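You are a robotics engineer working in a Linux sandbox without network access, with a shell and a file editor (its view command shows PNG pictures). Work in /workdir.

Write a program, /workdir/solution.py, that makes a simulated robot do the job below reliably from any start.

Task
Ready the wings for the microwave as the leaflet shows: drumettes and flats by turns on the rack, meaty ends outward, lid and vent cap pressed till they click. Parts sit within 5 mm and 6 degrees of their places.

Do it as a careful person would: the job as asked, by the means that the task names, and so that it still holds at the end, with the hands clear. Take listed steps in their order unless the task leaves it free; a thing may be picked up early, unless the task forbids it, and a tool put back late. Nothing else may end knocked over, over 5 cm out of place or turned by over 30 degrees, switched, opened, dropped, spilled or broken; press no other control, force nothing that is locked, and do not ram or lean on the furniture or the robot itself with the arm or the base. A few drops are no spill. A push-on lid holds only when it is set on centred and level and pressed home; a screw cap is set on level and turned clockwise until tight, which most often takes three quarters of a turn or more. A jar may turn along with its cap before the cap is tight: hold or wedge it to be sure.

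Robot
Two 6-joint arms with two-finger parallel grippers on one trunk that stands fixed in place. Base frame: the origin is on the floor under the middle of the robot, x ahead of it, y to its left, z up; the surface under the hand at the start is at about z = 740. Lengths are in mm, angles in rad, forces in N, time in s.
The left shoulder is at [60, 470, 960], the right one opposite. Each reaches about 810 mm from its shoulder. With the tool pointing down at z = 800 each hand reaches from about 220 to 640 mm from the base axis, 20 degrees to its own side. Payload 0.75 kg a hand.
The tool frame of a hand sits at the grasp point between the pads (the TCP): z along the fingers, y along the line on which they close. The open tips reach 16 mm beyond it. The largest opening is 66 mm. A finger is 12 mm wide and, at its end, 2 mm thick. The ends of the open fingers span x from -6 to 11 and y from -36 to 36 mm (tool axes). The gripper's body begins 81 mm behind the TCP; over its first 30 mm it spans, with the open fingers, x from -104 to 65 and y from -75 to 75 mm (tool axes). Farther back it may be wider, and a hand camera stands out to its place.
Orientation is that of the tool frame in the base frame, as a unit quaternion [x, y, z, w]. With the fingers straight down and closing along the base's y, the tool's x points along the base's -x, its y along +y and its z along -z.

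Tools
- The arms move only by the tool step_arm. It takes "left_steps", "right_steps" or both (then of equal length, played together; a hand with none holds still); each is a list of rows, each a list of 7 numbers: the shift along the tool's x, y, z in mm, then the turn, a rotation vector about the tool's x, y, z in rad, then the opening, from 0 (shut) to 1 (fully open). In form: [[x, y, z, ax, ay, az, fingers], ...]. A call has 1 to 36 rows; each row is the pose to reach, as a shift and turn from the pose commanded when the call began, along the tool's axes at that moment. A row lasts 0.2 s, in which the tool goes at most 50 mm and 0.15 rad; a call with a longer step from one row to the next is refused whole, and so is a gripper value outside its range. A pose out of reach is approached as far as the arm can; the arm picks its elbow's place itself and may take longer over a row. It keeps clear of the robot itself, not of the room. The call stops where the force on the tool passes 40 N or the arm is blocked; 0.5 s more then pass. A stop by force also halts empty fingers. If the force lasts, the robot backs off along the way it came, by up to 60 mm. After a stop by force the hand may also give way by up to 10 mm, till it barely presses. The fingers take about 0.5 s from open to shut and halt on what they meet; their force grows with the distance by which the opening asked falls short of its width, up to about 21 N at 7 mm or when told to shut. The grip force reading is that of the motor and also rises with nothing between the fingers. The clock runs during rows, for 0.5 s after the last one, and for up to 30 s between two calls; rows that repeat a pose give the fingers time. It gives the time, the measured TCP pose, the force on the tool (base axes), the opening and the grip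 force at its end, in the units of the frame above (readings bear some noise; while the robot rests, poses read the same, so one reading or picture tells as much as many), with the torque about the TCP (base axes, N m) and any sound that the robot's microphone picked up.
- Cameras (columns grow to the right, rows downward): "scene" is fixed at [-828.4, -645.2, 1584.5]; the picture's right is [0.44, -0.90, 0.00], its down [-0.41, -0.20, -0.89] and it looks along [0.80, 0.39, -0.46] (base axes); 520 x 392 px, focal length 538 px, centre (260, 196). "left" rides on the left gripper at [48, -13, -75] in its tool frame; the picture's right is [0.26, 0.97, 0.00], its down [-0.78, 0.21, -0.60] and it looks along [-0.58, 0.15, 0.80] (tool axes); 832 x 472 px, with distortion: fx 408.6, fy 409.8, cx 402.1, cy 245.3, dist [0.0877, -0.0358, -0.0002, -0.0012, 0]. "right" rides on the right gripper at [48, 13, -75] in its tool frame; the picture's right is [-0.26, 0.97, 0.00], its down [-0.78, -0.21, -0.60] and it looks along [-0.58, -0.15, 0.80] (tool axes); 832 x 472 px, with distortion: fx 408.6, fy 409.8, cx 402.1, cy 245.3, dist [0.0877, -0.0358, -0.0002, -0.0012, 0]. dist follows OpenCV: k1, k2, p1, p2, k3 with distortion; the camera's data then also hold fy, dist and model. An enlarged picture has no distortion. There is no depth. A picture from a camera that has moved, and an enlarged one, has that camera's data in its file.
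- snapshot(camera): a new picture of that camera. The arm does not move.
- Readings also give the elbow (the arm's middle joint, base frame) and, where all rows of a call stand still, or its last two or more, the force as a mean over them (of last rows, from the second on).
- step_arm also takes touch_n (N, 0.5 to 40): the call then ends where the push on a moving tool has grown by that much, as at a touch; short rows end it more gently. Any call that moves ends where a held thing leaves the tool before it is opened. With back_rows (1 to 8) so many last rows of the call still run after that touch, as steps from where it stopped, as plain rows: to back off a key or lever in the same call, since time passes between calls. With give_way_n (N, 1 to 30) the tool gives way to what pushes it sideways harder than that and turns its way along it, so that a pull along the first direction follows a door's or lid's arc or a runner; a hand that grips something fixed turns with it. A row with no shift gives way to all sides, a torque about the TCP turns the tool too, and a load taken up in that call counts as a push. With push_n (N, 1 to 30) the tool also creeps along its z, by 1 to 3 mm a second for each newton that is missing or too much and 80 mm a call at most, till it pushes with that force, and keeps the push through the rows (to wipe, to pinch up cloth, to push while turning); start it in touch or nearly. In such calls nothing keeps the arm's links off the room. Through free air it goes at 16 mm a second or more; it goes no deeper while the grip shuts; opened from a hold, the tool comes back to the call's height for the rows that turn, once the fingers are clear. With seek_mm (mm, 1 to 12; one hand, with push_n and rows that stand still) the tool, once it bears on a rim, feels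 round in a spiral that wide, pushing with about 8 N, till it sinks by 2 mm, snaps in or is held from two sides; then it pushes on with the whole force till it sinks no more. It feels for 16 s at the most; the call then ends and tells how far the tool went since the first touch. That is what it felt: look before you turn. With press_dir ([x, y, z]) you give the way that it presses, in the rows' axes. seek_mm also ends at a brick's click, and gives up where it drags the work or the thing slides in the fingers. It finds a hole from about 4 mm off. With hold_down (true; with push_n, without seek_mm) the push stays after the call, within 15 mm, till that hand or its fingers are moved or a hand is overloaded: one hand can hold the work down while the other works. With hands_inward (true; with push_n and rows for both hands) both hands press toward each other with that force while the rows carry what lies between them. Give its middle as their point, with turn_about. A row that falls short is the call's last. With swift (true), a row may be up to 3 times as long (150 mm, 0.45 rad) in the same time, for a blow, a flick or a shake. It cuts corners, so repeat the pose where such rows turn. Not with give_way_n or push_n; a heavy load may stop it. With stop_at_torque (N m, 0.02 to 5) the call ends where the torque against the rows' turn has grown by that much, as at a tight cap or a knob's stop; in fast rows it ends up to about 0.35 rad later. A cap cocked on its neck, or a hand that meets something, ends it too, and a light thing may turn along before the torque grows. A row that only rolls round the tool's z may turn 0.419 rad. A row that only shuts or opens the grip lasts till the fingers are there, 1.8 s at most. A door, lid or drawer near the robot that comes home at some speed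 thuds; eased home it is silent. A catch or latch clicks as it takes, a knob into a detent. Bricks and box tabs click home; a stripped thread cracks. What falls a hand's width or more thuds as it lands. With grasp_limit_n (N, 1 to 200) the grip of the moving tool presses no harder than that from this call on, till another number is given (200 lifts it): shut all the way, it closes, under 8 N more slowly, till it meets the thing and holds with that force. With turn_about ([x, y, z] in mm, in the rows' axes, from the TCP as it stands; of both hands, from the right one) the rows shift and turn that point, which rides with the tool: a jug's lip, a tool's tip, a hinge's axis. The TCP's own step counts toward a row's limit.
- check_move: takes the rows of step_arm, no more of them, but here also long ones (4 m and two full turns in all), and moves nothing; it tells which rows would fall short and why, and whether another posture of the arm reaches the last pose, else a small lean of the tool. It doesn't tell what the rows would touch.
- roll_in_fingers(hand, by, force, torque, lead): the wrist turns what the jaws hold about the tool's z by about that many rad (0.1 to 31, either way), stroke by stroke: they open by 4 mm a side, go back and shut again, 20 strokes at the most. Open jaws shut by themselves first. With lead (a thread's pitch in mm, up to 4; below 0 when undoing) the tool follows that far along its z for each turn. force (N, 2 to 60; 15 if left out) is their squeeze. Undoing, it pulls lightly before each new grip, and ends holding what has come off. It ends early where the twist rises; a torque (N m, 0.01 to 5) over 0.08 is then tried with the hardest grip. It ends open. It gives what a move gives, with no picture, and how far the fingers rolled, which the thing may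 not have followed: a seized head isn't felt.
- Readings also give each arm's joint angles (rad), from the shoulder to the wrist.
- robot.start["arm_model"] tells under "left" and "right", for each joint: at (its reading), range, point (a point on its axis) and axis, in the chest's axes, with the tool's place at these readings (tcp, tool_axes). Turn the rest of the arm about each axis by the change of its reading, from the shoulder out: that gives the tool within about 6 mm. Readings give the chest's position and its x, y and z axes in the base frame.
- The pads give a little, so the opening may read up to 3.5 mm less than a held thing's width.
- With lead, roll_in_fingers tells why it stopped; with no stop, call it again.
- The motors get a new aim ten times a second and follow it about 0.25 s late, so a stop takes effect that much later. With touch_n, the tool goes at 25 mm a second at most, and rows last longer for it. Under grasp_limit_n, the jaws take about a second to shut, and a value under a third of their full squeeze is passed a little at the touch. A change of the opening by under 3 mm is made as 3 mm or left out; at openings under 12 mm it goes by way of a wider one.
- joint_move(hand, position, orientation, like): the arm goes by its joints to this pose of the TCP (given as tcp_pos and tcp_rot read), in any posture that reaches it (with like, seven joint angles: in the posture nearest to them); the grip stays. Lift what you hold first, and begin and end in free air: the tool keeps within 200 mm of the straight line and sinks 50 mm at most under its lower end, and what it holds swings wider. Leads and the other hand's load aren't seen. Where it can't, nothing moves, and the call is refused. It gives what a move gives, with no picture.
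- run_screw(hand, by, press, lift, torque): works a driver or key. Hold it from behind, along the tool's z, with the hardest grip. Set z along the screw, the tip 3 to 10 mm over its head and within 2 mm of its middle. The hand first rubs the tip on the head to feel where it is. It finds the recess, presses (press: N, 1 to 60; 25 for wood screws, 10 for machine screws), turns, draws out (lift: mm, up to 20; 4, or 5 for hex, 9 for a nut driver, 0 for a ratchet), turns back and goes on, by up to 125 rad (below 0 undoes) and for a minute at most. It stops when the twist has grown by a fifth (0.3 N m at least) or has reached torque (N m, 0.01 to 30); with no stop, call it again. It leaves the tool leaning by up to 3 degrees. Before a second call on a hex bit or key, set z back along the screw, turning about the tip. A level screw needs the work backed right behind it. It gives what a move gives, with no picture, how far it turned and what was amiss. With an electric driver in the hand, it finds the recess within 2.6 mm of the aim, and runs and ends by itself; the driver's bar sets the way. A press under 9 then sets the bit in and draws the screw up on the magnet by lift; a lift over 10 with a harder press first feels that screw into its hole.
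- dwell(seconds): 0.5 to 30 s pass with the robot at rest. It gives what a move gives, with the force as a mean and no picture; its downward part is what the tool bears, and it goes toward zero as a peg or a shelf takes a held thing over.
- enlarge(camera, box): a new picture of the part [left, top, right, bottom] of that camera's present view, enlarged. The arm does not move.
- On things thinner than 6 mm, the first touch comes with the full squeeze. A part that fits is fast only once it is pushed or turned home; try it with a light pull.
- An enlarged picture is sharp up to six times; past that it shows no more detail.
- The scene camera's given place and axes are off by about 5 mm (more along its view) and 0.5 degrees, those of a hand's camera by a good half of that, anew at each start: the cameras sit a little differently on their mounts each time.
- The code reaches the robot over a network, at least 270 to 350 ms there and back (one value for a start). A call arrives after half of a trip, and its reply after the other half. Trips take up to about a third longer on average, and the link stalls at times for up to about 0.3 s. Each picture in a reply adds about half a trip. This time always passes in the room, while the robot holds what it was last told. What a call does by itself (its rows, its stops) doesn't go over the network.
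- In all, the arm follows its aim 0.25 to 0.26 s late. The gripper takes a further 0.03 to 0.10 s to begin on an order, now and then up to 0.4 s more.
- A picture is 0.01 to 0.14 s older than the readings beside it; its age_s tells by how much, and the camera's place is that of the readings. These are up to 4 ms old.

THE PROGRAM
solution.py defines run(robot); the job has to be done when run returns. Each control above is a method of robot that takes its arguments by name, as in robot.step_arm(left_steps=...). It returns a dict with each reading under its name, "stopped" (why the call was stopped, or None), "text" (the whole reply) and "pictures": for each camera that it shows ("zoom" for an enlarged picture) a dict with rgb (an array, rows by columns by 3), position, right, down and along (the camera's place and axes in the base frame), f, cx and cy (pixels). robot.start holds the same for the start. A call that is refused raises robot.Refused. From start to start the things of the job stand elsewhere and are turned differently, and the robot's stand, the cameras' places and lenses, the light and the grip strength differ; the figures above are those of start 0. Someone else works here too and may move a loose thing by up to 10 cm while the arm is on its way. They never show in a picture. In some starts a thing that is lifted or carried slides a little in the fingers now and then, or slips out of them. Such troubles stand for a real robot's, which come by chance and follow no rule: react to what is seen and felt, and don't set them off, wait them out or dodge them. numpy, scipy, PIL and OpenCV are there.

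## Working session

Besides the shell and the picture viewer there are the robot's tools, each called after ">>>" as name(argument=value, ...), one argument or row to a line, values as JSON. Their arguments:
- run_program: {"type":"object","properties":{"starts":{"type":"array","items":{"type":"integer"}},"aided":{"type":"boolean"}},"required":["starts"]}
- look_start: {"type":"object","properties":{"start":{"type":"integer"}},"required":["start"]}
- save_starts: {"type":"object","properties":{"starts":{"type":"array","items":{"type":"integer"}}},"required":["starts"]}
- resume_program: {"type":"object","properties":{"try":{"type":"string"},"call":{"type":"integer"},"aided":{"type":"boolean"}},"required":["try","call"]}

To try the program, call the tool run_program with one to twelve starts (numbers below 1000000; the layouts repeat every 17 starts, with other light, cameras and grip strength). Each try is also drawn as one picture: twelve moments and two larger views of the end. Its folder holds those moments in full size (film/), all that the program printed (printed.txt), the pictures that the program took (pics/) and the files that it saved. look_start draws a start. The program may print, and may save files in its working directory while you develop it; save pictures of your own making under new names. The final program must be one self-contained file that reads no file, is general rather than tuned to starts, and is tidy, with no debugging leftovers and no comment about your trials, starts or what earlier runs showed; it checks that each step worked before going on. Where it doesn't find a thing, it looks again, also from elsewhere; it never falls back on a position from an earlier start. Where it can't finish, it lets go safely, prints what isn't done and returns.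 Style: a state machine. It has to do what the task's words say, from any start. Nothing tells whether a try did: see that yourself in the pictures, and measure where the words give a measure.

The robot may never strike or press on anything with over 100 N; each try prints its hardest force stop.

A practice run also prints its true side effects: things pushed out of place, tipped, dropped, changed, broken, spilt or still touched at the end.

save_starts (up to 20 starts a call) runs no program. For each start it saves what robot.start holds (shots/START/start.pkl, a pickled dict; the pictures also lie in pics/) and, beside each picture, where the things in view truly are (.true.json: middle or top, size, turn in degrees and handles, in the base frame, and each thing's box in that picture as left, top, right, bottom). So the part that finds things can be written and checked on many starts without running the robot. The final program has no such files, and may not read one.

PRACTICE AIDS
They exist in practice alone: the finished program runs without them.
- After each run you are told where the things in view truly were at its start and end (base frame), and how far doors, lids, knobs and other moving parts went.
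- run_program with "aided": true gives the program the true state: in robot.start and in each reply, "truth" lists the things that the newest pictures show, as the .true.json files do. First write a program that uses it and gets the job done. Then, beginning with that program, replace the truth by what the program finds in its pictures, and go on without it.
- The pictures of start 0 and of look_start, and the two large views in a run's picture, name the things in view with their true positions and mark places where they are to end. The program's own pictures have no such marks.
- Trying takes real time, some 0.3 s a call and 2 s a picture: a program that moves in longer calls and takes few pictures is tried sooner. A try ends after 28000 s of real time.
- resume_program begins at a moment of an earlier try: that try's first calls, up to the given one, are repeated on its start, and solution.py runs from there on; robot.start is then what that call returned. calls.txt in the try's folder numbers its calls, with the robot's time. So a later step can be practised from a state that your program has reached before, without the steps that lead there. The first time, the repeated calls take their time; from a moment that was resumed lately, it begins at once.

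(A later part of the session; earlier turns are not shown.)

```bash
cd /workdir; ls; ls src dev runs | head -150; wc -l src/*.py
```

```text
__pycache__
dev
pics
runs
shots
solution.py
src
start0
dev:
base.py
bundle.py
c1.py
calls.py
cast.py
cast2.py
chk.py
cl.py
d1.py
d2.py
dv.py
e1.py
e10.py
e11.py
e12.py
e13.py
e14.py
e15.py
e16.py
e17.py
e18.py
e19.py
e2.py
e20.py
e21.py
e22.py
e3.py
e4.py
e5.py
e6.py
e7.py
e8.py
e9.py
ed.py
err16.pkl
err16b.pkl
err33.pkl
err33b.pkl
err50.pkl
err50b.pkl
f1.py
f2.py
fr.py
fr2.py
fr3.py
fr4.py
fr5.py
g1.py
g2.py
g3.py
g4.py
g5.py
g6.py
groups.pkl
k1.py
kin0.py
mesh.pkl
mesh2_drumette_16_17.pkl
mesh2_flat_16_17.pkl
meshpar.pkl
mk.sh
mont.py
o1.py
o2.py
o3.py
o4.py
o5.py
o6.py
o7.py
o8.py
o9.py
plot.py
ro.py
s1.py
s2.py
show.py
slips.py
st.py
t1.py
t2.py
t3.py
t4.py
t5.py
t6.py
t7.py
u1.py
u2.py
u3.py
vis0.py
w1.py
w10.py
w11.py
w12.py
w13.py
w14.py
w14q.py
w2.py
w3.py
w4.py
w5.py
w6.py
w7.py
w8.py
w9.py
wk.py
wrap.py
y1.py
y2.py
y3.py
z1.py
z2.py
z3.py
z4.py
z5.py
z6.py
z7.py
z8.py
z9.py
zooms.pkl

runs:
002_start0
003_start7
004_start0
005_start16
006_start0
007_start0
007_start17
008_start16
008_start33
008_start50
009_start3
009_start8
010_start16
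010_start9
011_start0
012_start1
012_start5
013_start5
014_start2
015_start7
016_start7
016_start9
017_start0
018_start0
019_start0
020_start0
021_start1
021_start12
   173 src/a_geometry.py
    95 src/b_camera.py
    99 src/c_shapes.py
   205 src/d_parts.py
   155 src/e_wings.py
    90 src/f_calibration.py
   173 src/g_arm.py
   251 src/h_bench.py
   450 src/i_hands.py
   318 src/j_job.py
  2009 total
```

```bash
cd /workdir; cat src/h_bench.py
```

```text
# ---------------------------------------------------------------- looking for things

class Bench:
    """What is known of the things on the table, and how the arms look at them."""
    SEARCH = ((520, 220), (330, 220), (330, 470), (560, 470), (330, -30), (560, -30))

    def __init__(self, robot):
        self.arms = self.left, self.right = Arm(robot, "left"), Arm(robot, "right")
        self.places = {}  # the last known pose of each part
        self.platter = [DISH]  # the parts that are together
        self.astray = set()  # parts that may lie tilted, or on top of something
        self.hold = None
        self.failures = 0  # how often the present step has failed
        self.stays, self.new_stay = {}, itertools.count()

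    def swayed(self, cost):
        """Costs with some chance added once a step has failed twice, so that it is tried in another way."""
        return cost + 0.2 * np.clip(self.failures - 1, 0, 4) * np.random.default_rng(self.failures).random(len(cost))

    def other(self, arm):
        return self.right if arm is self.left else self.left

    def nearest_arm(self, pose):
        return min(self.arms, key=lambda arm: norm(arm.linkage.shoulder - pose[:3, 3]))

    def park(self, arm):
        goal = frame(hand_rotation(0.0), arm.linkage.shoulder + [280, 0, 30])
        if apart(arm.tool, goal) > 40 or arm.tool[2, 3] < CLEAR:
            arm.travel(goal)

    def use(self, arm):
        """The arm, with the other one out of its way unless that holds something."""
        if not self.hold:
            self.park(self.other(arm))
        return arm

    def views(self, arm, target, distance, count=3, tilt=-0.15):
        """Views of a place, the first from as near the wished pose as can be reached, the others from elsewhere."""
        distances, headings, tilts = options(distance * np.array([1, 1.15, 1.3, 1.5, 1.8]),
                                             np.arange(-2.7, 2.71, 0.3), np.arange(-0.5, 0.71, 0.1))
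        poses, cost = arm.vantages(np.array(target, float), distances, headings, tilts)
        cost = self.swayed(cost + 3 * (distances / distance - 1) + 0.2 * headings ** 2 + 3 * (tilts - tilt) ** 2)
        if self.hold:
            cost[(apart(poses, self.hold.arm.tool) < 260) | (abs(headings) > 1.3)] = np.inf
        for _ in range(count):
            best = np.argmin(cost)
            if np.isfinite(cost[best]):
                self.use(arm).travel(poses[best])
                yield arm.look()
                cost[abs(headings - headings[best]) < 0.7] = np.inf

    def sweep(self, arm):
        """Views all over an arm's side of the table, each with its middle."""
        for x, y in self.SEARCH:
            middle = np.array([x, y * np.sign(arm.linkage.shoulder[1]), TABLE])
            for view in self.views(arm, middle, 450, 1):
                yield view, middle

    def screen(self, view, part, pose):
        """Mask of what hides a part that stands at this pose."""
        hidden = view.hidden.copy()
        axis = level(*(self.places[RACK] if part in MESHES else pose)[:2, 3], 0)
        if part in (DISH, RACK):
            hidden |= view.patches(GLAZES.values(), 6)
        if part is RACK and part in self.platter:
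            hidden |= 1 - view.outline(carry(axis, circle(117, TABLE + DISH.height)))
        for top in self.platter if part in self.platter or part in MESHES else ():
            if top.seat + top.height > part.seat + part.height + 5:
                hidden |= view.outline(top.hull(raised(axis, top.seat)), 5)
        return hidden

    def sight(self, arm, view, part, near, span):
        """The part's pose, if the view shows it within span of a place."""
        seated, known = part in self.platter, self.places.get(part)
        foot = part.seat if seated else TABLE
        doubt = 8 if len(arm.calibration.sightings) < 4 else 1
        spread = [5 + doubt, 5 + doubt, 1.5 * doubt, 0.008 * doubt, 0.008 * doubt, 0.05]
        feet = [foot]
        if part in self.astray:
            feet, spread = [known[2, 3], TABLE + 30, TABLE + 90], [8, 8, 12, 0.2, 0.2, 0.05]
        stencil = part.seated_stencil if seated and part.seated_stencil else part.stencil
        shape = FILLED_DISH if part is DISH and RACK in self.platter else part
        spotted = (guess for height in feet for guess in spot(view, stencil, near, span, height))
        for guess in itertools.chain([] if known is None else [known], spotted):
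            if part in (DISH, COVER) and part not in self.astray:
                if see_through(view, guess) != (part is COVER and not seated):
                    continue
            fit = fit_part(view, shape, guess, spread, self.screen(view, part, guess))
            if fit.share > 0.55 and fit.count > 15 and np.trace(fit.covariance[:2, :2]) < (1.5 * spread[2]) ** 2:
                pose = fit.pose
                if part not in self.astray:
                    if part is RACK or not seated or (part is DISH and fit.share > 0.78):
                        pose = self.learn(arm, view, part, fit, foot, 4 + 4 * doubt)
                    pose = set_down(view, part, pose, foot)
                eighths = 0 if known is None else round((yaw_of(known) - yaw_of(pose)) / (np.pi / 4))
                self.places[part] = pose @ level(0, 0, 0, eighths * np.pi / 4)
                return self.places[part]
        return None

    def learn(self, arm, view, part, fit, foot, unmoved):
        """Calibrate on a part that stands level at a known height; gives its corrected pose."""
        stay, before = self.stays.get((arm, part), (None, None))
        if stay is None or apart(fit.pose, before) > unmoved:
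            stay = next(self.new_stay)
        self.stays[arm, part] = stay, arm.calibration.learn(view, fit, stay, foot)
        return self.stays[arm, part][1]

    def sight_platter(self, arm, view, span=130, guides=(COVER, RACK, DISH)):
        """Note where the platter stands, by the first of the guides that the view shows."""
        before = dict(self.places)
        for part in guides:
            if part in self.platter and self.sight(arm, view, part, before[part][:3, 3], span) is not None:
                moved = level(*(self.places[part] - before[part])[:2, 3], 0)
                self.places.update({other: moved @ before[other] for other in self.platter if other is not part})
                if self.hold and apart(self.hold.refuge, before[DISH]) < DISH.radius:
                    self.hold = self.hold._replace(refuge=moved @ self.hold.refuge)
                return True
        return False

    def spy(self, arm, view, part, near, span):
        """Whether the view shows a loose part, or the platter that holds it."""
        if part in self.platter and part in self.places:
            return self.sight_platter(arm, view, span)
        return self.sight(arm, view, part, near, span) is not None

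    def leads(self, part, arms):
        """Places worth a close look: where the part was last seen, then where a search shows it."""
        if part in self.places:
            yield self.places[part]
        for arm in arms:
            for view, middle in self.sweep(arm):
                if self.spy(arm, view, part, middle, 330):
                    yield self.places[part]

    def find(self, part, arm=None):
        """Find a part and look at it closely; gives the view that shows it."""
        for place in self.leads(part, (arm, self.other(arm)) if arm else (self.right, self.left)):
            looker = arm or self.nearest_arm(place)
            for view in self.views(looker, place[:3, 3] + [0, 0, part.height / 2], 200 + part.radius, 2):
                if self.spy(looker, view, part, place[:3, 3], 140):
                    return view
        if part in self.places and part not in self.platter:
            self.astray.add(part)
        raise Setback(f"the {part.name} is not to be seen")

    def tipped_pot(self, arm):
        """The pose of the pot if it lies on its side, as seen from several sides; otherwise None."""
        last, pose = self.places[POT][:3, 3], None
        for view, middle in itertools.chain(((view, last) for view in self.views(arm, last, 330, 2)), self.sweep(arm)):
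            if self.sight(arm, view, POT, middle, 250) is not None:
                return None
            pose = spot_tipped(view, middle, 250)
            if pose is not None:
                break
        steps, mouth = [], 0
        for view in [] if pose is None else self.views(arm, carry(pose, [0, 0, 23]), 240, 4, 0.3):
            seen = spot_tipped(view, pose[:3, 3], 20, pose)
            if seen is not None and abs(seen[:3, 0] @ pose[:3, 0]) > 0.95:
                seen = seen @ level(0, 0, 0, np.pi * (seen[:3, 0] @ pose[:3, 0] < 0))
                steps.append(gap(pose, seen))
                mouth += mouth_ahead(view, seen)
        if len(steps) < 2:
            return None
        return nudged(pose, np.mean(steps, axis=0)) @ level(0, 0, 0, np.pi * (mouth < 0))

    def align(self):
        """Swing the two arms' frames about their waists till they agree where the dish stands."""
        seen = []
        for arm in (self.right, self.left, self.right):
            self.find(DISH, arm)
            seen.append(self.places[DISH][:3, 3])
        if norm(seen[2] - seen[0]) > 6:
            raise Setback("the dish has moved")
        left, right = (np.cross([0, 0, 1], seen[2] - arm.linkage.shoulder) for arm in self.arms)
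        swings = np.linalg.solve(np.array([left, -right]).T[:2], (seen[2] - seen[1])[:2])
        seers = {part: self.right if part in self.platter else self.nearest_arm(pose)
                 for part, pose in self.places.items()}
        for arm, swing in zip(self.arms, swings):
            arm.calibration.swing += swing
            change = level(*arm.linkage.shoulder, swing) @ level(*-arm.linkage.shoulder)
            self.places.update({part: change @ self.places[part] for part in seers if seers[part] is arm})
        self.stays.clear()

    def calibrate(self, arm, part, count=8):
        """Look at a large part from postures that differ as much as they can."""
        self.find(part, arm)
        choices = options((250, 320, 390), np.arange(-1.5, 1.51, 0.25), np.arange(-0.4, 0.51, 0.15), (-0.35, 0, 0.35))
        tried = [arm.joints]
        while len(arm.calibration.sightings) <= count:
            if len(tried) > 3 * count:
                arm.calibration.reset()
                del self.places[part]
                raise Setback(f"the {part.name} is too hard to see")
            near = self.places[part][:3, 3]
            poses, strain = arm.vantages(near, *choices)
            poses = poses[strain < 1.2]
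            novelty = norm((arm.calibration.joints(poses)[:, None] - tried) * [2, 1, 1, 1, 1, 0.7], axis=-1)
            arm.travel(poses[np.argmax(novelty.min(axis=1))])
            tried.append(arm.joints)
            self.sight(arm, arm.look(), part, near, 140)

    def wings_in(self, view, centre, span, expected=()):
        """The wings that a view shows within span of a place; expected: poses at which some may lie."""
        likely = [(kind, [pose, pose @ level(0, 0, 0, np.pi)])
                  for pose in expected for kind in GLAZES if glaze_at(view, kind, pose) > 0.45]
        others = [(kind, guesses) for kind in GLAZES for guesses in wing_guesses(view, kind, centre, span, PAN_FLOOR)]
        wings = []
        for number, (kind, guesses) in enumerate(likely + others):
            if all(apart(guesses[0], wing.pose) > WING_SPACING for wing in wings if wing.share > GOOD_SHARE):
                guesses = [raised(pose, self.floor_under(view, pose) - pose[2, 3]) for pose in guesses]
                hidden = self.screen(view, kind, guesses[0])
                wing = fit_wing(view, kind, guesses, hidden)
                in_full = all(view.shows(view.project(carry(pose, 1.2 * BACK)), hidden).all() for pose in guesses)
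                if wing.lie or (in_full and number >= len(likely)):
                    wings.append(wing)
        return [max((other for other in wings if apart(other.pose, wing.pose) < WING_SPACING),
                    key=lambda other: other.share) for wing in consensus(wings)]

    def wings_near(self, arm, kind, place):
        """The wing of a kind that lies nearest to a place, and those around it, as seen from two sides."""
        sightings = []
        for view in self.views(arm, place[:3, 3] + [0, 0, 15], 240, 2):
            if apart(place, self.places[DISH]) < 200:
                self.sight_platter(arm, view, 30, (RACK, DISH))
            sightings += self.wings_in(view, place[:3, 3], 80)
        wings = sorted(consensus(sightings), key=lambda wing: (wing.kind is not kind, apart(wing.pose, place)))
        if not wings or wings[0].kind is not kind:
            raise Setback(f"the {kind.name} is no longer where it was")
        return wings[0], wings[1:]

    def floor_under(self, view, pose):
        """The height of what a wing lies on: the rack, the table or the pan."""
        if apart(pose, self.places[DISH]) < DISH.radius:
            return WING["seat"]
        around = view.project(carry(level(*pose[:2, 3], TABLE), circle(48, 0)))
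        return TABLE if (view.sample("mint", around) > 0).mean() > 0.6 else PAN_FLOOR

    def clearance(self, views, grid, spared):
        """For each point of a plan grid, how far the table's edge or the nearest thing but the spared body is."""
        bare = np.zeros(grid.shape[:2], bool)
        for view in views:
            pixels = view.project(grid + [0, 0, TABLE])
            behind = view.shows(pixels, 1 - view.outline(spared, 6))
            bare |= behind | (plan_view(view, "mint", grid, TABLE) > -0.5) & view.shows(pixels)
        bare = cv2.morphologyEx(bare.astype(np.uint8), cv2.MORPH_CLOSE, np.ones((3, 3)))
        for part, pose in self.places.items():
            if part not in self.platter:
                bare[norm(grid[..., :2] - pose[:2, 3], axis=-1) < part.radius + 8] = 0
        return distance_transform_edt(np.pad(bare, 1))[1:-1, 1:-1] * norm(grid[0, 1] - grid[0, 0])
```

```bash
cd /workdir; cat src/i_hands.py
```

```text
# ---------------------------------------------------------------- handling things

Plan = namedtuple("Plan", "cost arm tool")
# pose: of the part in the tool's frame; refuge: where it is set down if it cannot go on, as a rule where it was
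# taken; taken_at: the tool's pose in the part's frame when it was taken.
Hold = namedtuple("Hold", "arm part pose refuge taken_at")


def grips(part):
    """Tool poses, in the part's frame, in which the fingers can take it."""
    if part in MESHES:
        heading, outward, roll = options((0, np.pi), np.arange(-20, 31, 5) * DEG, np.arange(-8, 9, 4) * DEG)
        tilt = outward * np.cos(heading)
    else:
        headings = {DISH: np.arange(12) * np.pi / 6, WALL: [0, np.pi], RAIL_PAIR: [np.pi]}.get(part, [0])
        heading, tilt, roll = options(headings, np.linspace(0, part.lean, 10), [0])
    heights = part.tips + 9 * np.cos(tilt) + 6 * abs(np.sin(tilt)) + 12 * abs(np.sin(roll))
    pads = np.outer(heights, [0, 0, 1]) + [part.handle, 0, 0]
    return frame(hand_rotation(heading, tilt, roll), pads) @ level(*-PAD)


def cramped_grips(kind):
    """More ways to take a wing, for where the usual ones have no room, and how unusual each is."""
    along, across, yaw, heading, tilt, roll = options((-6, 0, 7, 14), (-4, 0, 4), (-0.3, 0, 0.3), (0, np.pi),
                                                      np.arange(-30, 31, 10) * DEG, (-0.2, -0.1, 0, 0.1, 0.2))
    heights = kind.tips - 1 + 6 * abs(np.sin(tilt)) + 24 * abs(np.sin(roll))
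    tips = np.column_stack([kind.handle + along, across, heights])
    oddness = abs(along - 2) / 12 + abs(across) / 10 + 2 * abs(yaw) + 2 * tilt ** 2 + 3 * abs(roll)
    return frame(hand_rotation(heading + yaw, tilt, roll), tips) @ level(*-TIPS), oddness


def rolling_grips(lie):
    """Tool poses, in a rolled wing's frame, that take it and that set it down: a pair for either way of the hand."""
    leans = np.sign(lie.roll) * np.array([25 * DEG, -np.clip(abs(lie.roll) - 25 * DEG, 20 * DEG, 45 * DEG)])
    rot = turn(0, leans) @ hand_rotation(np.array([[0], [np.pi]]))
    return frame(rot, [lie.handle, 0, 15.5]) @ level(*[0, 0, 4] - TIPS)


class Hands(Bench):
    """Picks parts up and sets them down."""
    LIFT = 25  # how far a part is moved straight up or down beyond its entry
    CRAMPED_PLAY = 14  # how much wider than a wing the fingers open where there is little room

    def __init__(self, robot):
        super().__init__(robot)
        self.chance = np.random.default_rng(0)

    def crowding(self, tools, part, spared=()):
        """How deep the hand, opened for a part, would reach into the deck or the things on the table."""
        points = carry(tools, np.vstack([*finger_bodies(part.width + 20), PALM]))
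        depth = np.minimum(DECK_EDGE - points[..., 0], DECK_TOP - points[..., 2]).max(axis=-1).clip(0)
        for other, pose in self.places.items():
            if all(other.name != own.name for own in spared):
                inside = np.minimum(other.radius + 10 - norm(points[..., :2] - pose[:2, 3], axis=-1),
                                    pose[2, 3] + other.height + 6 - points[..., 2])
                depth = np.maximum(depth, inside.max(axis=-1))
        return depth

    def obstruction(self, tools, opening, wing, others):
        """How deep the fingers, opened around a wing, would reach into the lid, the dish's wall or other wings."""
        points = carry(tools, fingertips(opening))
        radius, z = norm(points[..., :2] - self.places[DISH][:2, 3], axis=-1), points[..., 2]
        inside = apart(wing.pose, self.places[DISH]) < DISH.radius
        depths = [np.minimum(LID.radius + 3 - radius, LID.seat + 12 - z),
                  np.minimum(12 - radius, LID.seat + LID.height + 3 - z),
                  np.minimum(radius - 115 if inside else 126 - radius, TABLE + DISH.height + 2 - z)]
        return np.max(depths + [depth_in(other, points) for other in others], axis=(0, -1)).clip(0)

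    def stances(self, arm, part, place, tools):
        """For tool poses in the frame of a part at a place: how each is best turned about it, and the cost."""
        spins = np.zeros((1, len(tools)))
        if not part.handle:
            spins = np.arange(-16, 16)[:, None] * np.pi / 16 + heading_of(arm.tool) - heading_of(place @ tools)
        poses = place @ frame(turn(2, spins), np.zeros(3)) @ tools
        change = np.minimum(0.3, norm(poses[..., :3, :3] - arm.tool[:3, :3], axis=(-1, -2)))
        cost = np.maximum(arm.strain(poses), arm.strain(raised(poses, part.entry + self.LIFT)))
        at_platter = part in (DISH, WALL) or apart(place, self.places[DISH]) < DISH.radius
        cost += 0.3 * self.crowding(poses, part, [part] + self.platter * int(at_platter)) + 0.4 * change
        return poses[cost.argmin(axis=0), np.arange(len(tools))], cost.min(axis=0)

    def plan(self, part, source, target, arms=None):
        """The easiest way to take a part from one place to another, with the tool's pose at the first."""
        tools, plans = grips(part), []
        for arm in arms or self.arms:
            (poses, here), (_, there) = (self.stances(arm, part, place, tools) for place in (source, target))
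            cost = here + there + 1.5 * np.arccos(-tools[:, 2, 2].clip(-1, 1)) ** 2 + 3 * abs(tools[:, 2, 1])
            best = np.argmin(self.swayed(cost))
            plans.append(Plan(cost[best], arm, poses[best]))
        return min(plans, key=lambda plan: plan.cost)

    def approach(self, arm, part, source, target, locate):
        """Hover over a part till locate, given a view, finds it where the hand aims; gives it and the tool's pose."""
        aimed, height = None, 55
        for _ in range(6):
            cost, _, tool = self.plan(part, source, target, [arm])
            if not np.isfinite(cost):
                raise OutOfReach(f"the {part.name} or its place is out of reach")
            if aimed is not None and alike(aimed, tool, 12, 0.2):
                return source, tool
            self.use(arm).travel(arm.aloft(raised(tool, height) @ level(15, 0, 0), 0))
            seen = locate(arm.look())
            if seen is not None:
                aimed, source = tool, seen
            elif height < 150:
                aimed, height = None, height + 50
            else:
                break
        raise Setback(f"the {part.name} is no longer where it was")

    def approach_wing(self, arm, wing, target):
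        """Hover over a wing; gives it as it is seen from there, the tool's pose, and whether it can be taken so."""
        others = []

        def locate(view):
            nonlocal wing, others
            seen = self.wings_in(view, wing.pose[:3, 3], 50, [wing.pose])
            seen.sort(key=lambda other: apart(other.pose, wing.pose))
            if seen and seen[0].kind is wing.kind and apart(seen[0].pose, wing.pose) < 45:
                wing, *others = seen
            elif glaze_at(view, wing.kind, wing.pose) > 0.3:
                wing = wing._replace(lie=None)
            else:
                return None
            return wing.pose

        tool = self.approach(arm, wing.kind, wing.pose, target, locate)[1]
        return wing, tool, wing.lie is wing.kind and self.obstruction(tool, wing.kind.width + 20, wing, others) < 4

    def reach(self, arm, tool, opening):
        arm.grip(opening)
        arm.move(raised(tool, self.LIFT), 15)
        if not arm.settle(tool[:3, 3]):
            self.withdraw(arm, opening)
            raise Setback("something is in the way of the fingers")

    def withdraw(self, arm, opening):
        """Open the fingers and rise. Fingers that jam as they open would lift what they press on, so they rise shut."""
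        for _ in range(3):
            arm.grip(min(FULL_OPENING, opening))
            if arm.width > arm.opening - 5:
                break
            arm.grip(0, WING["squeeze"])
            arm.shift(arm.tool[:3, 3] + [0, 0, 5])
        arm.shift(arm.aloft(raised(arm.tool, 35), 0)[:3, 3], stride=6)
        arm.grip(FULL_OPENING)
        self.stays.clear()

    def pick(self, arm, part, source, tool, refuge=None, play=20):
        self.reach(arm, tool, min(FULL_OPENING, part.width + play))
        arm.grip(0, part.squeeze)
        if abs(arm.width + 1.5 - part.width) > 6:
            self.withdraw(arm, part.width + play)
            raise Setback(f"the fingers missed the {part.name}")
        pose = inv(arm.tool) @ source
        pose[1, 3] -= carry(pose, [part.handle, 0, part.tips + 9])[1]
        self.hold = Hold(arm, part, pose, source if refuge is None else refuge, inv(pose))
        self.look_in_hand(standing=True)
        arm.shift(arm.tool[:3, 3] + [0, 0, self.LIFT])
        self.places.pop(part, None)
        self.astray.discard(part)

    def look_in_hand(self, standing=False):
        """Check how the held part sits in the fingers; gives the view, with the part masked."""
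        arm, part, pose, _, taken_at = self.hold
        if arm.width < part.width / 2:
            raise Setback(f"the {part.name} has slipped out")
        view = arm.look()
        firm = [3, 3, 0.2, 0.004, 0.004, 0.1] if standing else [0.3, 0.3, 0.3, 0.005, 0.005, 0.01]
        fast, slid = (fit_part(view, part, view.tool @ pose, spread, view.hidden)
                      for spread in (firm, [6, 6, 6, 0.15, 0.15, 0.15]))
        fit = slid if slid.share > fast.share + (0.22 if part in MESHES else 0.15) else fast
        if fit.share > 0.4 and (standing or fit is slid):
            self.hold = self.hold._replace(pose=inv(view.tool) @ fit.pose)
        slip = taken_at @ self.hold.pose
        if norm(slip[:3, 3]) > 12 or tilt_of(slip) > 20 * DEG:
            raise Setback(f"the {part.name} has slid too far in the fingers")
        if part in MESHES:
            view.hide(carry(view.tool @ self.hold.pose, MESHES[part].reshape(-1, 3)), 8)
        elif part is not RACK:
            view.hide(part.hull(view.tool @ self.hold.pose), 6)
        return view

    def stance(self, target):
        """The tool's pose that has the held part at a place."""
        arm, part, pose = self.hold[:3]
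        (tool,), (cost,) = self.stances(arm, part, target, inv(pose)[None])
        if not np.isfinite(cost):
            raise OutOfReach(f"the place for the {part.name} is out of reach")
        return tool

    def bring(self, goal):
        """Take the held part to a tool pose, no higher than it takes to clear what stands near the way."""
        arm, part, pose = self.hold[:3]
        if alike(arm.tool, goal, 35, 0.3) and apart(arm.tool, goal) < 15:
            return arm.move(goal, 10)
        way = arm.linkage.forward(arm.linkage.way(arm.joints, arm.calibration.joints(goal), np.linspace(0, 1, 20)))
        tops = [place[2, 3] + other.height for other, place in self.places.items()
                if apart(way, place).min() < other.radius + part.radius + 45]
        foot = max(tops + [WING["seat"] + DRUMETTE.height]) + 16
        arm.travel(goal, foot + goal[2, 3] - (goal @ pose)[2, 3], 30)

    def put(self, target, locate):
        """Set the held part down on its place, which locate finds anew in each view. The fingers keep their hold."""
        arm, part = self.hold.arm, self.hold.part
        height, low = part.entry + self.LIFT, part.entry + 4
        for _ in range(12):
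            aimed = self.stance(target)
            self.bring(arm.aloft(raised(aimed, height), 0))
            seen = locate(self.look_in_hand())
            if seen is not None:
                target = seen
            elif height > low:
                height = min(height + 45, 130)
                continue
            goal = self.stance(target)
            if height > low or not alike(arm.tool, raised(goal, low), 7, 2 * DEG):
                height = low if alike(aimed, goal, 12, 0.2) else part.entry + self.LIFT
            elif self.lower(target, low):
                return
        raise Setback(f"the {part.name} does not find its place")

    def lower(self, target, height):
        """Let the held part down from straight above; if it lands on something higher, lift it again."""
        arm, foot = self.hold.arm, self.hold.pose[:3, 3]
        arm.settle(target[:3, 3] + [0, 0, height], foot)
        goal = target[:3, 3] + [0, 0, 0.7]
        if self.hold.part in MESHES:
            tips = carry(arm.tool, fingertips(arm.width))[:, 2].min() - carry(arm.tool, foot)[2]
            target = raised(target, max(0, RAILS + 2 - goal[2] - tips))
            goal = target[:3, 3] + [0, 0, 0.7]
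            arm.settle(goal, foot, 2)
        else:
            arm.shift(goal, foot, 2)
        self.look_in_hand()
        pose = arm.tool @ self.hold.pose
        if pose[2, 3] < target[2, 3] + 4 and tilt_of(pose) < 6 * DEG:
            return True
        arm.shift(target[:3, 3] + [0, 0, height], foot)
        return False

    def release(self):
        (arm, part, pose), self.hold = self.hold[:3], None
        if part not in MESHES:
            self.places[part] = arm.tool @ pose
        self.withdraw(arm, part.width + 13)

    def put_back(self):
        """Carry the held part, if it is still in the fingers, to its refuge."""
        arm, part, pose, refuge, taken_at = self.hold
        self.park(self.other(arm))
        arm.grip(0, part.squeeze)
        if arm.width > part.width / 2:
            goal = refuge @ taken_at
            foot = goal @ pose
            goal = raised(goal, max(-3, refuge[2, 3] - foot[2, 3] + 0.6 * part.radius * np.sin(tilt_of(foot))))
            self.bring(arm.aloft(raised(goal, self.LIFT), 0))
            arm.shift(goal[:3, 3])

    def let_go(self):
        """Put back what is held, or note where it fell, and open the hands."""
        if self.hold:
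            part = self.hold.part
            for _ in range(3):
                with suppress(Setback):
                    self.put_back()
                    break
            self.release()
            if part not in MESHES:
                self.astray.add(part)
                self.places[part] = level(*self.places[part][:2, 3], TABLE)
        for arm in self.arms:
            if arm.opening < FULL_OPENING:
                self.withdraw(arm, arm.width + 13)

    def rolling_cost(self, arm, lie, places):
        """For each place and either way of the hand, how hard it is to roll a wing back there."""
        tools = places[..., None, None, :, :] @ rolling_grips(lie)
        return (arm.strain(tools) + 0.3 * self.crowding(tools, lie)).max(axis=-1)

    def berths(self, arm, part, pose):
        """Places on the bare table, turned every way, for a part at a pose; and how cramped and far each is."""
        middle = np.array([430, 0.7 * arm.linkage.shoulder[1], TABLE])
        grid = plan_grid(middle, 360, 5.0)
        room = self.clearance(list(self.views(arm, middle, 450)), grid, part.hull(pose))[::6, ::6]
        places = frame(turn(2, np.arange(12) * np.pi / 6), grid[::6, ::6][room > 65, None] + [0, 0, TABLE])
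        cost = np.maximum(0, 140 - room[room > 65, None]) / 20 + apart(places, pose) / 500
        return places.reshape(-1, 4, 4), cost.ravel()

    def cramped_plan(self, arm, wing, others):
        """The grip on a wing that keeps best clear of what is around it. Chance varies it from try to try."""
        tools, oddness = cramped_grips(wing.kind)
        tools, opening = wing.pose @ tools, wing.kind.width + self.CRAMPED_PLAY
        cost = np.maximum(arm.strain(tools), arm.strain(raised(tools, 40))) + (arm is self.right)
        cost += self.obstruction(tools, opening, wing, others) + oddness + self.chance.random(len(tools)) / 2
        cost += depth_in(wing, carry(tools, fingertips(opening))).max(axis=-1).clip(-2) / 2
        return Plan(cost.min(), arm, tools[cost.argmin()])

    def roll_back(self, arm, wing):
        """Take a rolled wing with the hand leaning one way, and set it down with the hand leaning the other."""
        first, last = wing.pose @ rolling_grips(wing.lie)[np.argmin(self.rolling_cost(arm, wing.lie, wing.pose))]
        arm.travel(raised(first, 60))
        arm.grip(wing.kind.width + 15)
        arm.move(first @ level(0, 0, -30), 15)
        arm.settle(first[:3, 3])
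        arm.grip(0, wing.kind.squeeze)
        arm.shift(first[:3, 3] + [0, 0, 20])
        arm.move(raised(last, 20))
        arm.shift(last[:3, 3] + [0, 0, 5])
        arm.grip(arm.width + 11)
        arm.shift(carry(arm.tool, [0, 0, -35]))
        arm.grip(FULL_OPENING)

    def set_upright(self, wing):
        """Carry a wing to the bare table and roll it onto its flat underside; gives its pose."""
        arm = min((self.cramped_plan(arm, wing, []) for arm in self.arms), key=lambda plan: plan.cost).arm
        places, cost = self.berths(arm, wing.kind, wing.pose)
        cost += np.max([self.rolling_cost(arm, lie, places).min(axis=-1) for lie in LIES[wing.kind][3:5]], axis=0)
        places, cost = places[cost < 8], cost[cost < 8]
        wing, others = self.wings_near(arm, wing.kind, wing.pose)
        effort, _, tool = self.cramped_plan(arm, wing, others)
        tools = places @ inv(wing.pose) @ tool
        cost += effort + np.maximum(arm.strain(tools), arm.strain(raised(tools, 40)))
        if not np.isfinite(cost).any():
            raise OutOfReach(f"the {wing.kind.name} cannot be taken aside")
        place = places[cost.argmin()]
        arm.travel(arm.aloft(raised(tool, 60), 0))
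        if glaze_at(arm.look(), wing.kind, wing.pose) < 0.3:
            raise Setback(f"the {wing.kind.name} is no longer where it was")
        self.pick(arm, wing.lie or wing.kind, wing.pose, tool, place, self.CRAMPED_PLAY)
        self.let_go()
        for _ in range(5):
            wing = self.wings_near(arm, wing.kind, place)[0]
            if wing.lie in (wing.kind, None) or self.rolling_cost(arm, wing.lie, wing.pose).min() > 8:
                break
            self.roll_back(arm, wing)
            place = wing.pose
        return wing.pose

    def stand_pot_up(self):
        """If the pot lies on its side, take it with the hand leaning over its mouth, and set it upright.

        Where there is no room for that, it is first carried to a freer place as it lies.
        """
        lean, heading, tilt_left = options((0, 25, 33, 41), (0, 180), (0, 10, 20, 90)) * DEG
        for _ in range(3):
            arm = self.nearest_arm(self.places[POT])
            lying = self.tipped_pot(arm)
            if lying is None:
                return
            self.places[POT], source = level(*lying[:3, 3]), lying @ frame(turn(1, np.pi / 2), [-24, 0, 23])
            places, cost = self.berths(arm, TIPPED, lying)
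            tools = lying @ frame(hand_rotation(heading, -lean * np.cos(heading)), [6, 0, 22]) @ level(*-PAD)
            refuges = places[:, None] @ frame(turn(1, tilt_left), np.outer(6 * tilt_left + 1, [0, 0, 1]))
            cost = cost[:, None] + 4 * tilt_left
            for poses in (tools, refuges @ inv(source) @ tools):
                low = carry(poses, PALM)[..., 2].min(axis=-1) < TABLE + 25
                cost = cost + np.where(low, np.inf, arm.strain(poses)) + 0.5 * self.crowding(poses, POT, [POT])
            if not np.isfinite(cost).any():
                raise OutOfReach("the pot has tipped over and cannot be stood up")
            best = np.unravel_index(np.argmin(cost), cost.shape)
            arm.travel(arm.aloft(raised(tools[best[1]], 60), 0))
            seen = spot_tipped(arm.look(), lying[:3, 3], 30, lying)
            if seen is not None:
                rolled_on = level(*(seen - lying)[:2, 3], 0)
                self.pick(arm, POT, rolled_on @ source, rolled_on @ tools[best[1]], refuges[best])
                self.let_go()

    def push_down(self, arm, part, forces):
        """Press on the middle of a part with the shut fingertips."""
        top = raised(self.places[part], part.height)
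        tips = frame(hand_rotation(0.0, np.linspace(0, 15 * DEG, 4)), np.zeros(3)) @ level(*-TIPS)
        tools, cost = self.stances(arm, part, top, tips)
        if not np.isfinite(cost.min()):
            raise OutOfReach(f"the {part.name} is out of reach")
        tool = tools[np.argmin(cost + np.arange(4) / 4)]
        self.use(arm).travel(raised(tool, 60))
        if not self.sight_platter(arm, arm.look()) or apart(self.places[part], top) > 10:
            raise Setback(f"the {part.name} is no longer where it was")
        self.reach(arm, level(*(self.places[part] - top)[:2, 3], 5) @ tool, 0)
        arm.shift(arm.tool[:3, 3] - [0, 0, 5])
        arm.press(forces)
        self.withdraw(arm, 0)

    def witness(self):
        """Let the idle arm see where the dish stands, as the held rack hides it from the other."""
        watcher = self.other(self.hold.arm)
        for view in self.views(watcher, self.places[DISH][:3, 3], 400, tilt=0.2):
            view.hidden |= view.patches(["black"], 1)
            if self.sight_platter(watcher, view):
                return True
        return False

    def free_steps(self, arm, part, middle):
        """The steps by which a part can slide over the bare table around a middle, and what room there is at a step."""
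        start = self.places[part][:2, 3]
        grid = plan_grid(start, 450, 5.0)
        room = self.clearance(list(self.views(arm, middle, 450)), grid, part.hull(self.places[part]))

        def room_at(steps):
            return room[tuple(np.moveaxis(((steps + 450) / 5).round().astype(int), -1, 0))]

        steps = grid[room > part.radius + 17][:, :2] - start
        tightest = room_at(np.linspace(0, 1, 30)[:, None, None] * steps).min(axis=0)
        return steps[tightest > min(part.radius + 9, room[90, 90] - 3)], room_at

    def draw_rack_near(self, arm):
        """Slide the rack till the arm reaches its hub."""
        def near_bay(rack):
            eighths = np.round((arm.bearing(rack[:3, 3]) + np.pi - yaw_of(rack)) / (np.pi / 4))
            return rack @ level(0, 0, 0, eighths * np.pi / 4)

        def locate(view):
            rack = self.sight(arm, view, RACK, source[:3, 3], 30)
            return None if rack is None or apart(rack, source) > 30 else near_bay(rack)

        source = near_bay(self.places[RACK])
        steps = np.vstack([self.free_steps(arm, RACK, carry(source, [70, 0, 0]))[0], [0, 0]])
        too_far = np.maximum(0, norm(source[:2, 3] + steps - arm.linkage.shoulder[:2], axis=1) - 680)
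        step = np.r_[steps[np.argmin(too_far + norm(steps, axis=1) / 5)], 0]
        if step.any():
            tool = self.approach(arm, RAIL_PAIR, source, level(*step) @ source, locate)[1]
            self.reach(arm, tool, RAIL_PAIR.width + 13)
            arm.grip(0)
            arm.shift(tool[:3, 3] + step, stride=8)
            self.places[RACK] = level(*step) @ self.places[RACK]
            self.withdraw(arm, RAIL_PAIR.width + 13)

    def drag_ends(self, step):
        """The dish's poses, with x along the way, before and after it is drawn by a level step."""
        source = level(*self.places[DISH][:3, 3], np.arctan2(step[1], step[0]))
        return source, source @ level(norm(step) + 14, 0, 0)

    def drag(self, arm, hold, step):
        """Slide the dish along the table by a step, with the fingers inside it (DISH) or outside (WALL)."""
        source, target = self.drag_ends(step)
        opening = FULL_OPENING * (hold is WALL)

        def locate(view):
            if self.sight_platter(arm, view, 30, (DISH, RACK)) and apart(self.places[DISH], source) < 30:
                return self.drag_ends(step)[0]
            return None

        source, tool = self.approach(arm, hold, source, target, locate)
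        self.reach(arm, tool, opening)
        arm.shift(tool[:3, 3] + (norm(step) + 14) * source[:3, 0], stride=8)
        self.places.update({part: level(*step, 0) @ self.places[part] for part in self.platter})
        arm.shift(arm.tool[:3, 3] - 10 * source[:3, 0])
        self.withdraw(arm, opening)
```

```bash
cd /workdir; cat src/j_job.py
```

```text
# ---------------------------------------------------------------- the job

class Job:
    """The state machine. Each state looks before it acts, so it can be run again after a setback."""
    SETBACKS = 10  # a state is given up after so many in a row
    CORRECTIONS = 20  # the most wings that are put right
    TURNS = 120  # the job is given up when states have run so often
    BEFORE_WINGS = 5  # the state to go back to when the dish may have been moved out of reach
    BASES = {RACK: DISH, POT: RACK, LID: POT, COVER: DISH, CAP: COVER}
    # What shows the platter's place past a part.
    GUIDES = {RACK: [DISH], POT: [RACK, DISH], LID: [RACK, DISH], COVER: [LID], CAP: [COVER, LID]}
    FORCES = {LID: (10, 15, 20, 26), CAP: (13, 17, 21, 26)}

    def __init__(self, robot):
        self.hands = Hands(robot)
        self.states = [
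            ("looking round", self.survey),
            ("dish in reach", self.place_dish),
            ("rack in the dish", lambda: self.seat(RACK)),
            ("sauce pot in the hub", lambda: self.seat(POT)),
            ("lid clicked on", lambda: self.seat(LID)),
            ("dish in reach", self.place_dish),
            ("drumettes on the rack", lambda: self.lay(DRUMETTE)),
            ("flats on the rack", lambda: self.lay(FLAT)),
            ("cover on the dish", lambda: self.seat(COVER)),
            ("vent cap clicked on", lambda: self.seat(CAP))]
        self.latched = set()
        self.stores = []  # places where loose wings lie
        self.loaded = False  # whether wings lie on the rack
        self.parity = self.corrections = 0

    def run(self):
        state, setbacks = 0, Counter()
        for _ in range(self.TURNS):
            if state == len(self.states) or setbacks[state] == self.SETBACKS:
                break
            name, step = self.states[state]
            self.hands.failures = setbacks[state]
            try:
                self.hands.let_go()
                done = step()
                setbacks[state] = 0
                state += done
            except Setback as setback:
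                print(f"{name}: {setback}")
                setbacks[state] += 1
                if isinstance(setback, OutOfReach) and COVER not in self.hands.platter:
                    state = min(state, self.BEFORE_WINGS)
        self.stand_clear()
        left_over = dict.fromkeys(name for name, _ in self.states[state:])
        print("Not done: " + ", ".join(left_over) if left_over else "The wings are ready for the microwave.")

    def stand_clear(self):
        for _ in range(3):
            try:
                self.hands.let_go()
                for arm in self.hands.arms:
                    self.hands.park(arm)
                return
            except Setback as setback:
                print(f"standing clear: {setback}")

    # Each state gives True when it is done, and False when it has made headway and is to run again.

    def survey(self):
        hands = self.hands
        hands.calibrate(hands.left, RACK)
        hands.calibrate(hands.right, DISH)
        hands.align()
        for arm in (hands.right, hands.left):
            for view, middle in hands.sweep(arm):
                for part in self.BASES.keys() - hands.places.keys():
                    hands.sight(arm, view, part, middle, 330)
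                if hands.places.keys() >= self.BASES.keys():
                    return True
        return True

    def place_dish(self):
        """Slide the dish to where both arms reach it."""
        hands = self.hands
        for _ in range(3):
            arm = hands.nearest_arm(hands.places[DISH])
            hands.find(DISH, arm)
            way = self.way_for_dish(arm)
            if not way:
                break
            hands.drag(*way)
        hands.align()
        return True

    def awkwardness(self, points):
        """How far the arms would have to stretch to fill a dish that stands at each of these points."""
        wrists = np.array([circle(radius, 0, 16)[:, :2] for radius in (0, 75, 150)])  # as a hand leans over a bay
        ways = [points - arm.linkage.shoulder[:2] for arm in self.hands.arms]
        left, right = norm(ways, axis=-1)
        bays = norm(np.array(ways)[..., None, None, :] + wrists, axis=-1).min(axis=-2)
        farthest, shared = bays.min(axis=0).max(axis=-1), np.sort(bays.max(axis=0))[..., 4]
        beyond = np.maximum(0, [left - 560, right - 575, left - 680, right - 625, farthest - 560, shared - 600])
        return np.tensordot([0.5, 1, 2, 4, 5, 5], beyond, 1) / 20

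    def way_for_dish(self, arm):
        """An arm, a hold and a step over free table that bring the dish to a clearly better place, or None."""
        hands = self.hands
        start = hands.places[DISH][:2, 3]
        if self.awkwardness(start) < 0.8:
            return None
        steps, room_at = hands.free_steps(arm, DISH, [330, start[1] / 2, TABLE])
        gains = self.awkwardness(start) - self.awkwardness(start + steps) - norm(steps, axis=1) / 400
        for step in steps[np.argsort(-gains)[:(gains > 0.9).sum():3]]:
            askew = wrap(np.arctan2(step[1], step[0]) - yaw_of(hands.places[RACK]), np.pi / 4)
            between_wings, free_behind = abs(askew) > 18 * DEG, room_at(WALL.handle * step / norm(step)) > 50
            for hold, possible in ((DISH, between_wings or not self.loaded), (WALL, free_behind)):
                plan = hands.plan(hold, *hands.drag_ends(step))
                if possible and plan.cost < 4:
                    return plan.arm, hold, step
        return None

    def seat_of(self, part):
        return level(*self.hands.places[self.BASES[part]][:2, 3], part.seat)

    def seat(self, part):
        """Put a round part on the platter, press it home if it latches, and check it."""
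        hands = self.hands
        if part not in hands.platter:
            self.fetch(part)
        sits = self.sits(part)
        if sits and part in self.FORCES and part not in self.latched:
            arm, clicks = hands.right, hands.right.clicks
            hands.push_down(arm, part, self.FORCES[part])
            if arm.clicks > clicks:
                self.latched.add(part)
                return False
        elif sits:
            return True
        hands.platter.remove(part)
        hands.astray.add(part)
        self.latched.discard(part)
        raise Setback(f"the {part.name} does not sit right")

    def sits(self, part):
        """Whether a part is seen level and centred on the platter."""
        hands, arm = self.hands, self.hands.right
        for view in hands.views(arm, self.seat_of(part)[:3, 3] + [0, 0, part.height / 2], 300, 4):
            if hands.sight_platter(arm, view, guides=self.GUIDES[part]):
                pose = hands.sight(arm, view, part, self.seat_of(part)[:3, 3], 15)
                if pose is not None and apart(pose, self.seat_of(part)) < 4.5:
                    return True
        return False

    def fetch(self, part):
        hands = self.hands
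        if part is POT and POT in hands.astray:
            hands.stand_pot_up()
        hands.find(part)
        if part is RACK and hands.plan(RACK, hands.places[RACK], hands.places[RACK]).cost > 3:
            hands.draw_rack_near(hands.nearest_arm(hands.places[RACK]))
            hands.find(RACK)
        cost, arm, _ = hands.plan(part, hands.places[part], self.seat_of(part))
        if cost > 4 and LID not in hands.platter:
            self.place_dish()
            arm = hands.plan(part, hands.places[part], self.seat_of(part)).arm

        def locate_seat(view):
            seen = hands.witness() if part is RACK else hands.sight_platter(arm, view, guides=self.GUIDES[part])
            return self.seat_of(part) if seen else None

        source, tool = hands.approach(arm, part, hands.places[part], self.seat_of(part),
                                      lambda view: hands.sight(arm, view, part, hands.places[part][:3, 3], 110))
        hands.pick(arm, part, source, tool)
        clicks = arm.clicks
        hands.put(self.seat_of(part), locate_seat)
        if part in self.FORCES and arm.clicks == clicks:
            arm.press(self.FORCES[part][:3])
        if arm.clicks > clicks:
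            self.latched.add(part)
        hands.release()
        hands.places[part] = level(*hands.places[part][:2, 3], part.seat, yaw_of(hands.places[part]))
        hands.platter.append(part)

    def inspect(self, kind):
        """The rack's bays and the wings on the platter. Each bay must be seen, and what is amiss from three sides."""
        hands = self.hands
        near = norm(hands.places[DISH][:2, 3] - hands.left.linkage.shoulder[:2]) < 620
        arm, sightings, result = hands.left if near else hands.right, [], None
        empty, lid_on = np.zeros(len(BAYS), bool), False
        for count, view in enumerate(hands.views(arm, hands.places[DISH][:3, 3] + [0, 0, 20], 320, 6, -0.35), 1):
            if not hands.sight_platter(arm, view, guides=[RACK]):
                continue
            rack = hands.places[RACK]
            hands.sight(arm, view, DISH, rack[:3, 3], 15)
            lid_on |= hands.sight(arm, view, LID, rack[:3, 3], 15) is not None
            bays = [rack @ bay for bay in BAYS]
            sightings += [wing._replace(pose=inv(rack) @ wing.pose)
                          for wing in hands.wings_in(view, rack[:3, 3], 110, bays)]
            wings = [wing._replace(pose=rack @ wing.pose) for wing in consensus(sightings)]
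            empty |= [seen_empty(view, bay) for bay in bays]
            if all(empty | [any(apart(bay, wing.pose) < 40 for wing in wings) for bay in bays]):
                result = bays, wings
                if count >= 3 or lid_on and all(any(self.lies_in(w, bay, kind) for bay in bays) for w in wings):
                    break
        if result is None:
            hands.find(DISH)
            raise Setback("the wings on the rack are not clearly seen")
        if not lid_on:
            self.seat(LID)
        return result

    def lies_in(self, wing, bay, kind):
        """Whether a wing may stay as it lies. The limits are tightest for the kind that is being laid."""
        slack = 1.0 if wing.kind is kind and self.corrections < 4 else 1.3
        return (wing.lie is wing.kind and apart(wing.pose, bay) < 3.3 * slack
                and abs(wrap(yaw_of(wing.pose) - yaw_of(bay))) < 4 * DEG * slack)

    def lay(self, kind):
        """Lay one wing, or put one right."""
        hands = self.hands
        if LID not in hands.platter:
            self.seat(LID)
        bays, wings = self.inspect(kind)
        self.loaded = bool(wings)
        votes = Counter((int(np.argmin(apart(np.array(bays), wing.pose))) + (wing.kind is FLAT)) % 2 for wing in wings)
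        if votes[1 - self.parity] > votes[self.parity] + 1:
            self.parity = 1 - self.parity
        own = {each: bays[(self.parity + (each is FLAT)) % 2::2] for each in GLAZES}

        def free(some, mover=None):
            others = [wing.pose for wing in wings if wing is not mover]
            return sorted((bay for bay in some if all(apart(bay, pose) > 36 for pose in others)),
                          key=self.remoteness, reverse=True)

        misplaced = [wing for wing in wings if not any(self.lies_in(wing, bay, kind) for bay in own[wing.kind])]
        if misplaced:
            wing = max(misplaced, key=lambda wing: bool(free(own[wing.kind], wing)))
            goals = free(own[wing.kind], wing)
            if not goals or wing.lie is not wing.kind or not any(alike(wing.pose, bay, 12, 0.25) for bay in bays):
                return self.lay_aside(wing)
            if not any(self.lies_in(wing, bay, kind) for bay in bays):
                self.count_correction()
            goals.sort(key=lambda bay: (apart(bay, wing.pose) > 25, hands.plan(wing.kind, wing.pose, bay).cost > 4))
            return self.move_wing(wing, goals[0])
        for wanted in (DRUMETTE, kind):
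            if free(own[wanted]):
                return self.fill(free(own[wanted])[0], wanted, wings, free(bays))
        return True

    def remoteness(self, pose):
        """The wings come from the left, so the bays are filled from the right."""
        return norm(pose[:3, 3] - self.hands.left.linkage.shoulder)

    def fill(self, goal, kind, wings, free_bays):
        """Bring a wing to a bay, or to a nearer one from which the other arm can take it on."""
        hands = self.hands
        moves = [(hands.plan(kind, wing.pose, goal).cost + 1.5, wing, goal) for wing in wings
                 if wing.kind is kind and self.remoteness(wing.pose) < self.remoteness(goal) - 10]
        onward = [0 if bay is goal else hands.plan(kind, bay, goal).cost + 2.5
                  + 10 * (self.remoteness(bay) > self.remoteness(goal) - 20) for bay in free_bays]
        for wing in self.loose_wings(kind):
            for bay, more in zip(free_bays, onward):
                moves.append((hands.plan(kind, wing.pose, bay).cost + more + 2 * (wing.lie is not kind), wing, bay))
        cost, wing, bay = min(moves, key=lambda move: move[0])
        if not np.isfinite(cost):
            raise OutOfReach(f"no {kind.name} can be brought to the rack")
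        return self.move_wing(wing, bay)

    def loose_wings(self, kind):
        """Wings of a kind that lie in reach off the platter: where such were last seen, or else anywhere."""
        hands = self.hands

        def loose(view, middle):
            return [wing for wing in hands.wings_in(view, middle, 260)
                    if apart(wing.pose, hands.places[DISH]) > DISH.radius
                    and np.isfinite(hands.plan(wing.kind, wing.pose, wing.pose).cost)]

        leads = (wing.pose for arm in hands.arms for view, middle in hands.sweep(arm)
                 for wing in loose(view, middle) if wing.kind is kind)
        for place in itertools.chain(self.stores, leads):
            for view in hands.views(hands.nearest_arm(place), place[:3, 3], 330, 2):
                wings = loose(view, place[:3, 3])
                if any(wing.kind is kind for wing in wings):
                    self.stores = [level(*np.mean([wing.pose[:3, 3] for wing in wings], axis=0))]
                    return [wing for wing in wings if wing.kind is kind]
        raise Setback(f"no {kind.name} is to be seen")

    def count_correction(self):
        self.corrections += 1
        if self.corrections > self.CORRECTIONS:
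            raise Setback("the wings do not stay in their places")

    def lay_aside(self, wing):
        """Set a wing upright on the table, from where it is the next to be laid."""
        self.count_correction()
        self.stores = [self.hands.set_upright(wing)]
        return False

    def move_wing(self, wing, goal):
        hands = self.hands
        arm, bay = hands.plan(wing.kind, wing.pose, goal).arm, inv(hands.places[RACK]) @ goal

        def locate_bay(view):
            before = hands.places[DISH]
            seen = hands.sight_platter(arm, view, guides=(DISH, RACK, LID))
            if seen and apart(hands.places[DISH], before) > 8:
                seen = hands.sight(arm, view, RACK, hands.places[DISH][:3, 3], 15) is not None
            return hands.places[RACK] @ bay if seen else None

        wing, tool, ready = hands.approach_wing(arm, wing, goal)
        if not ready:
            return self.lay_aside(wing)
        hands.pick(arm, wing.kind, wing.pose, tool)
        hands.put(goal, locate_bay)
        hands.release()
        return False


def run(robot):
    Job(robot).run()
```

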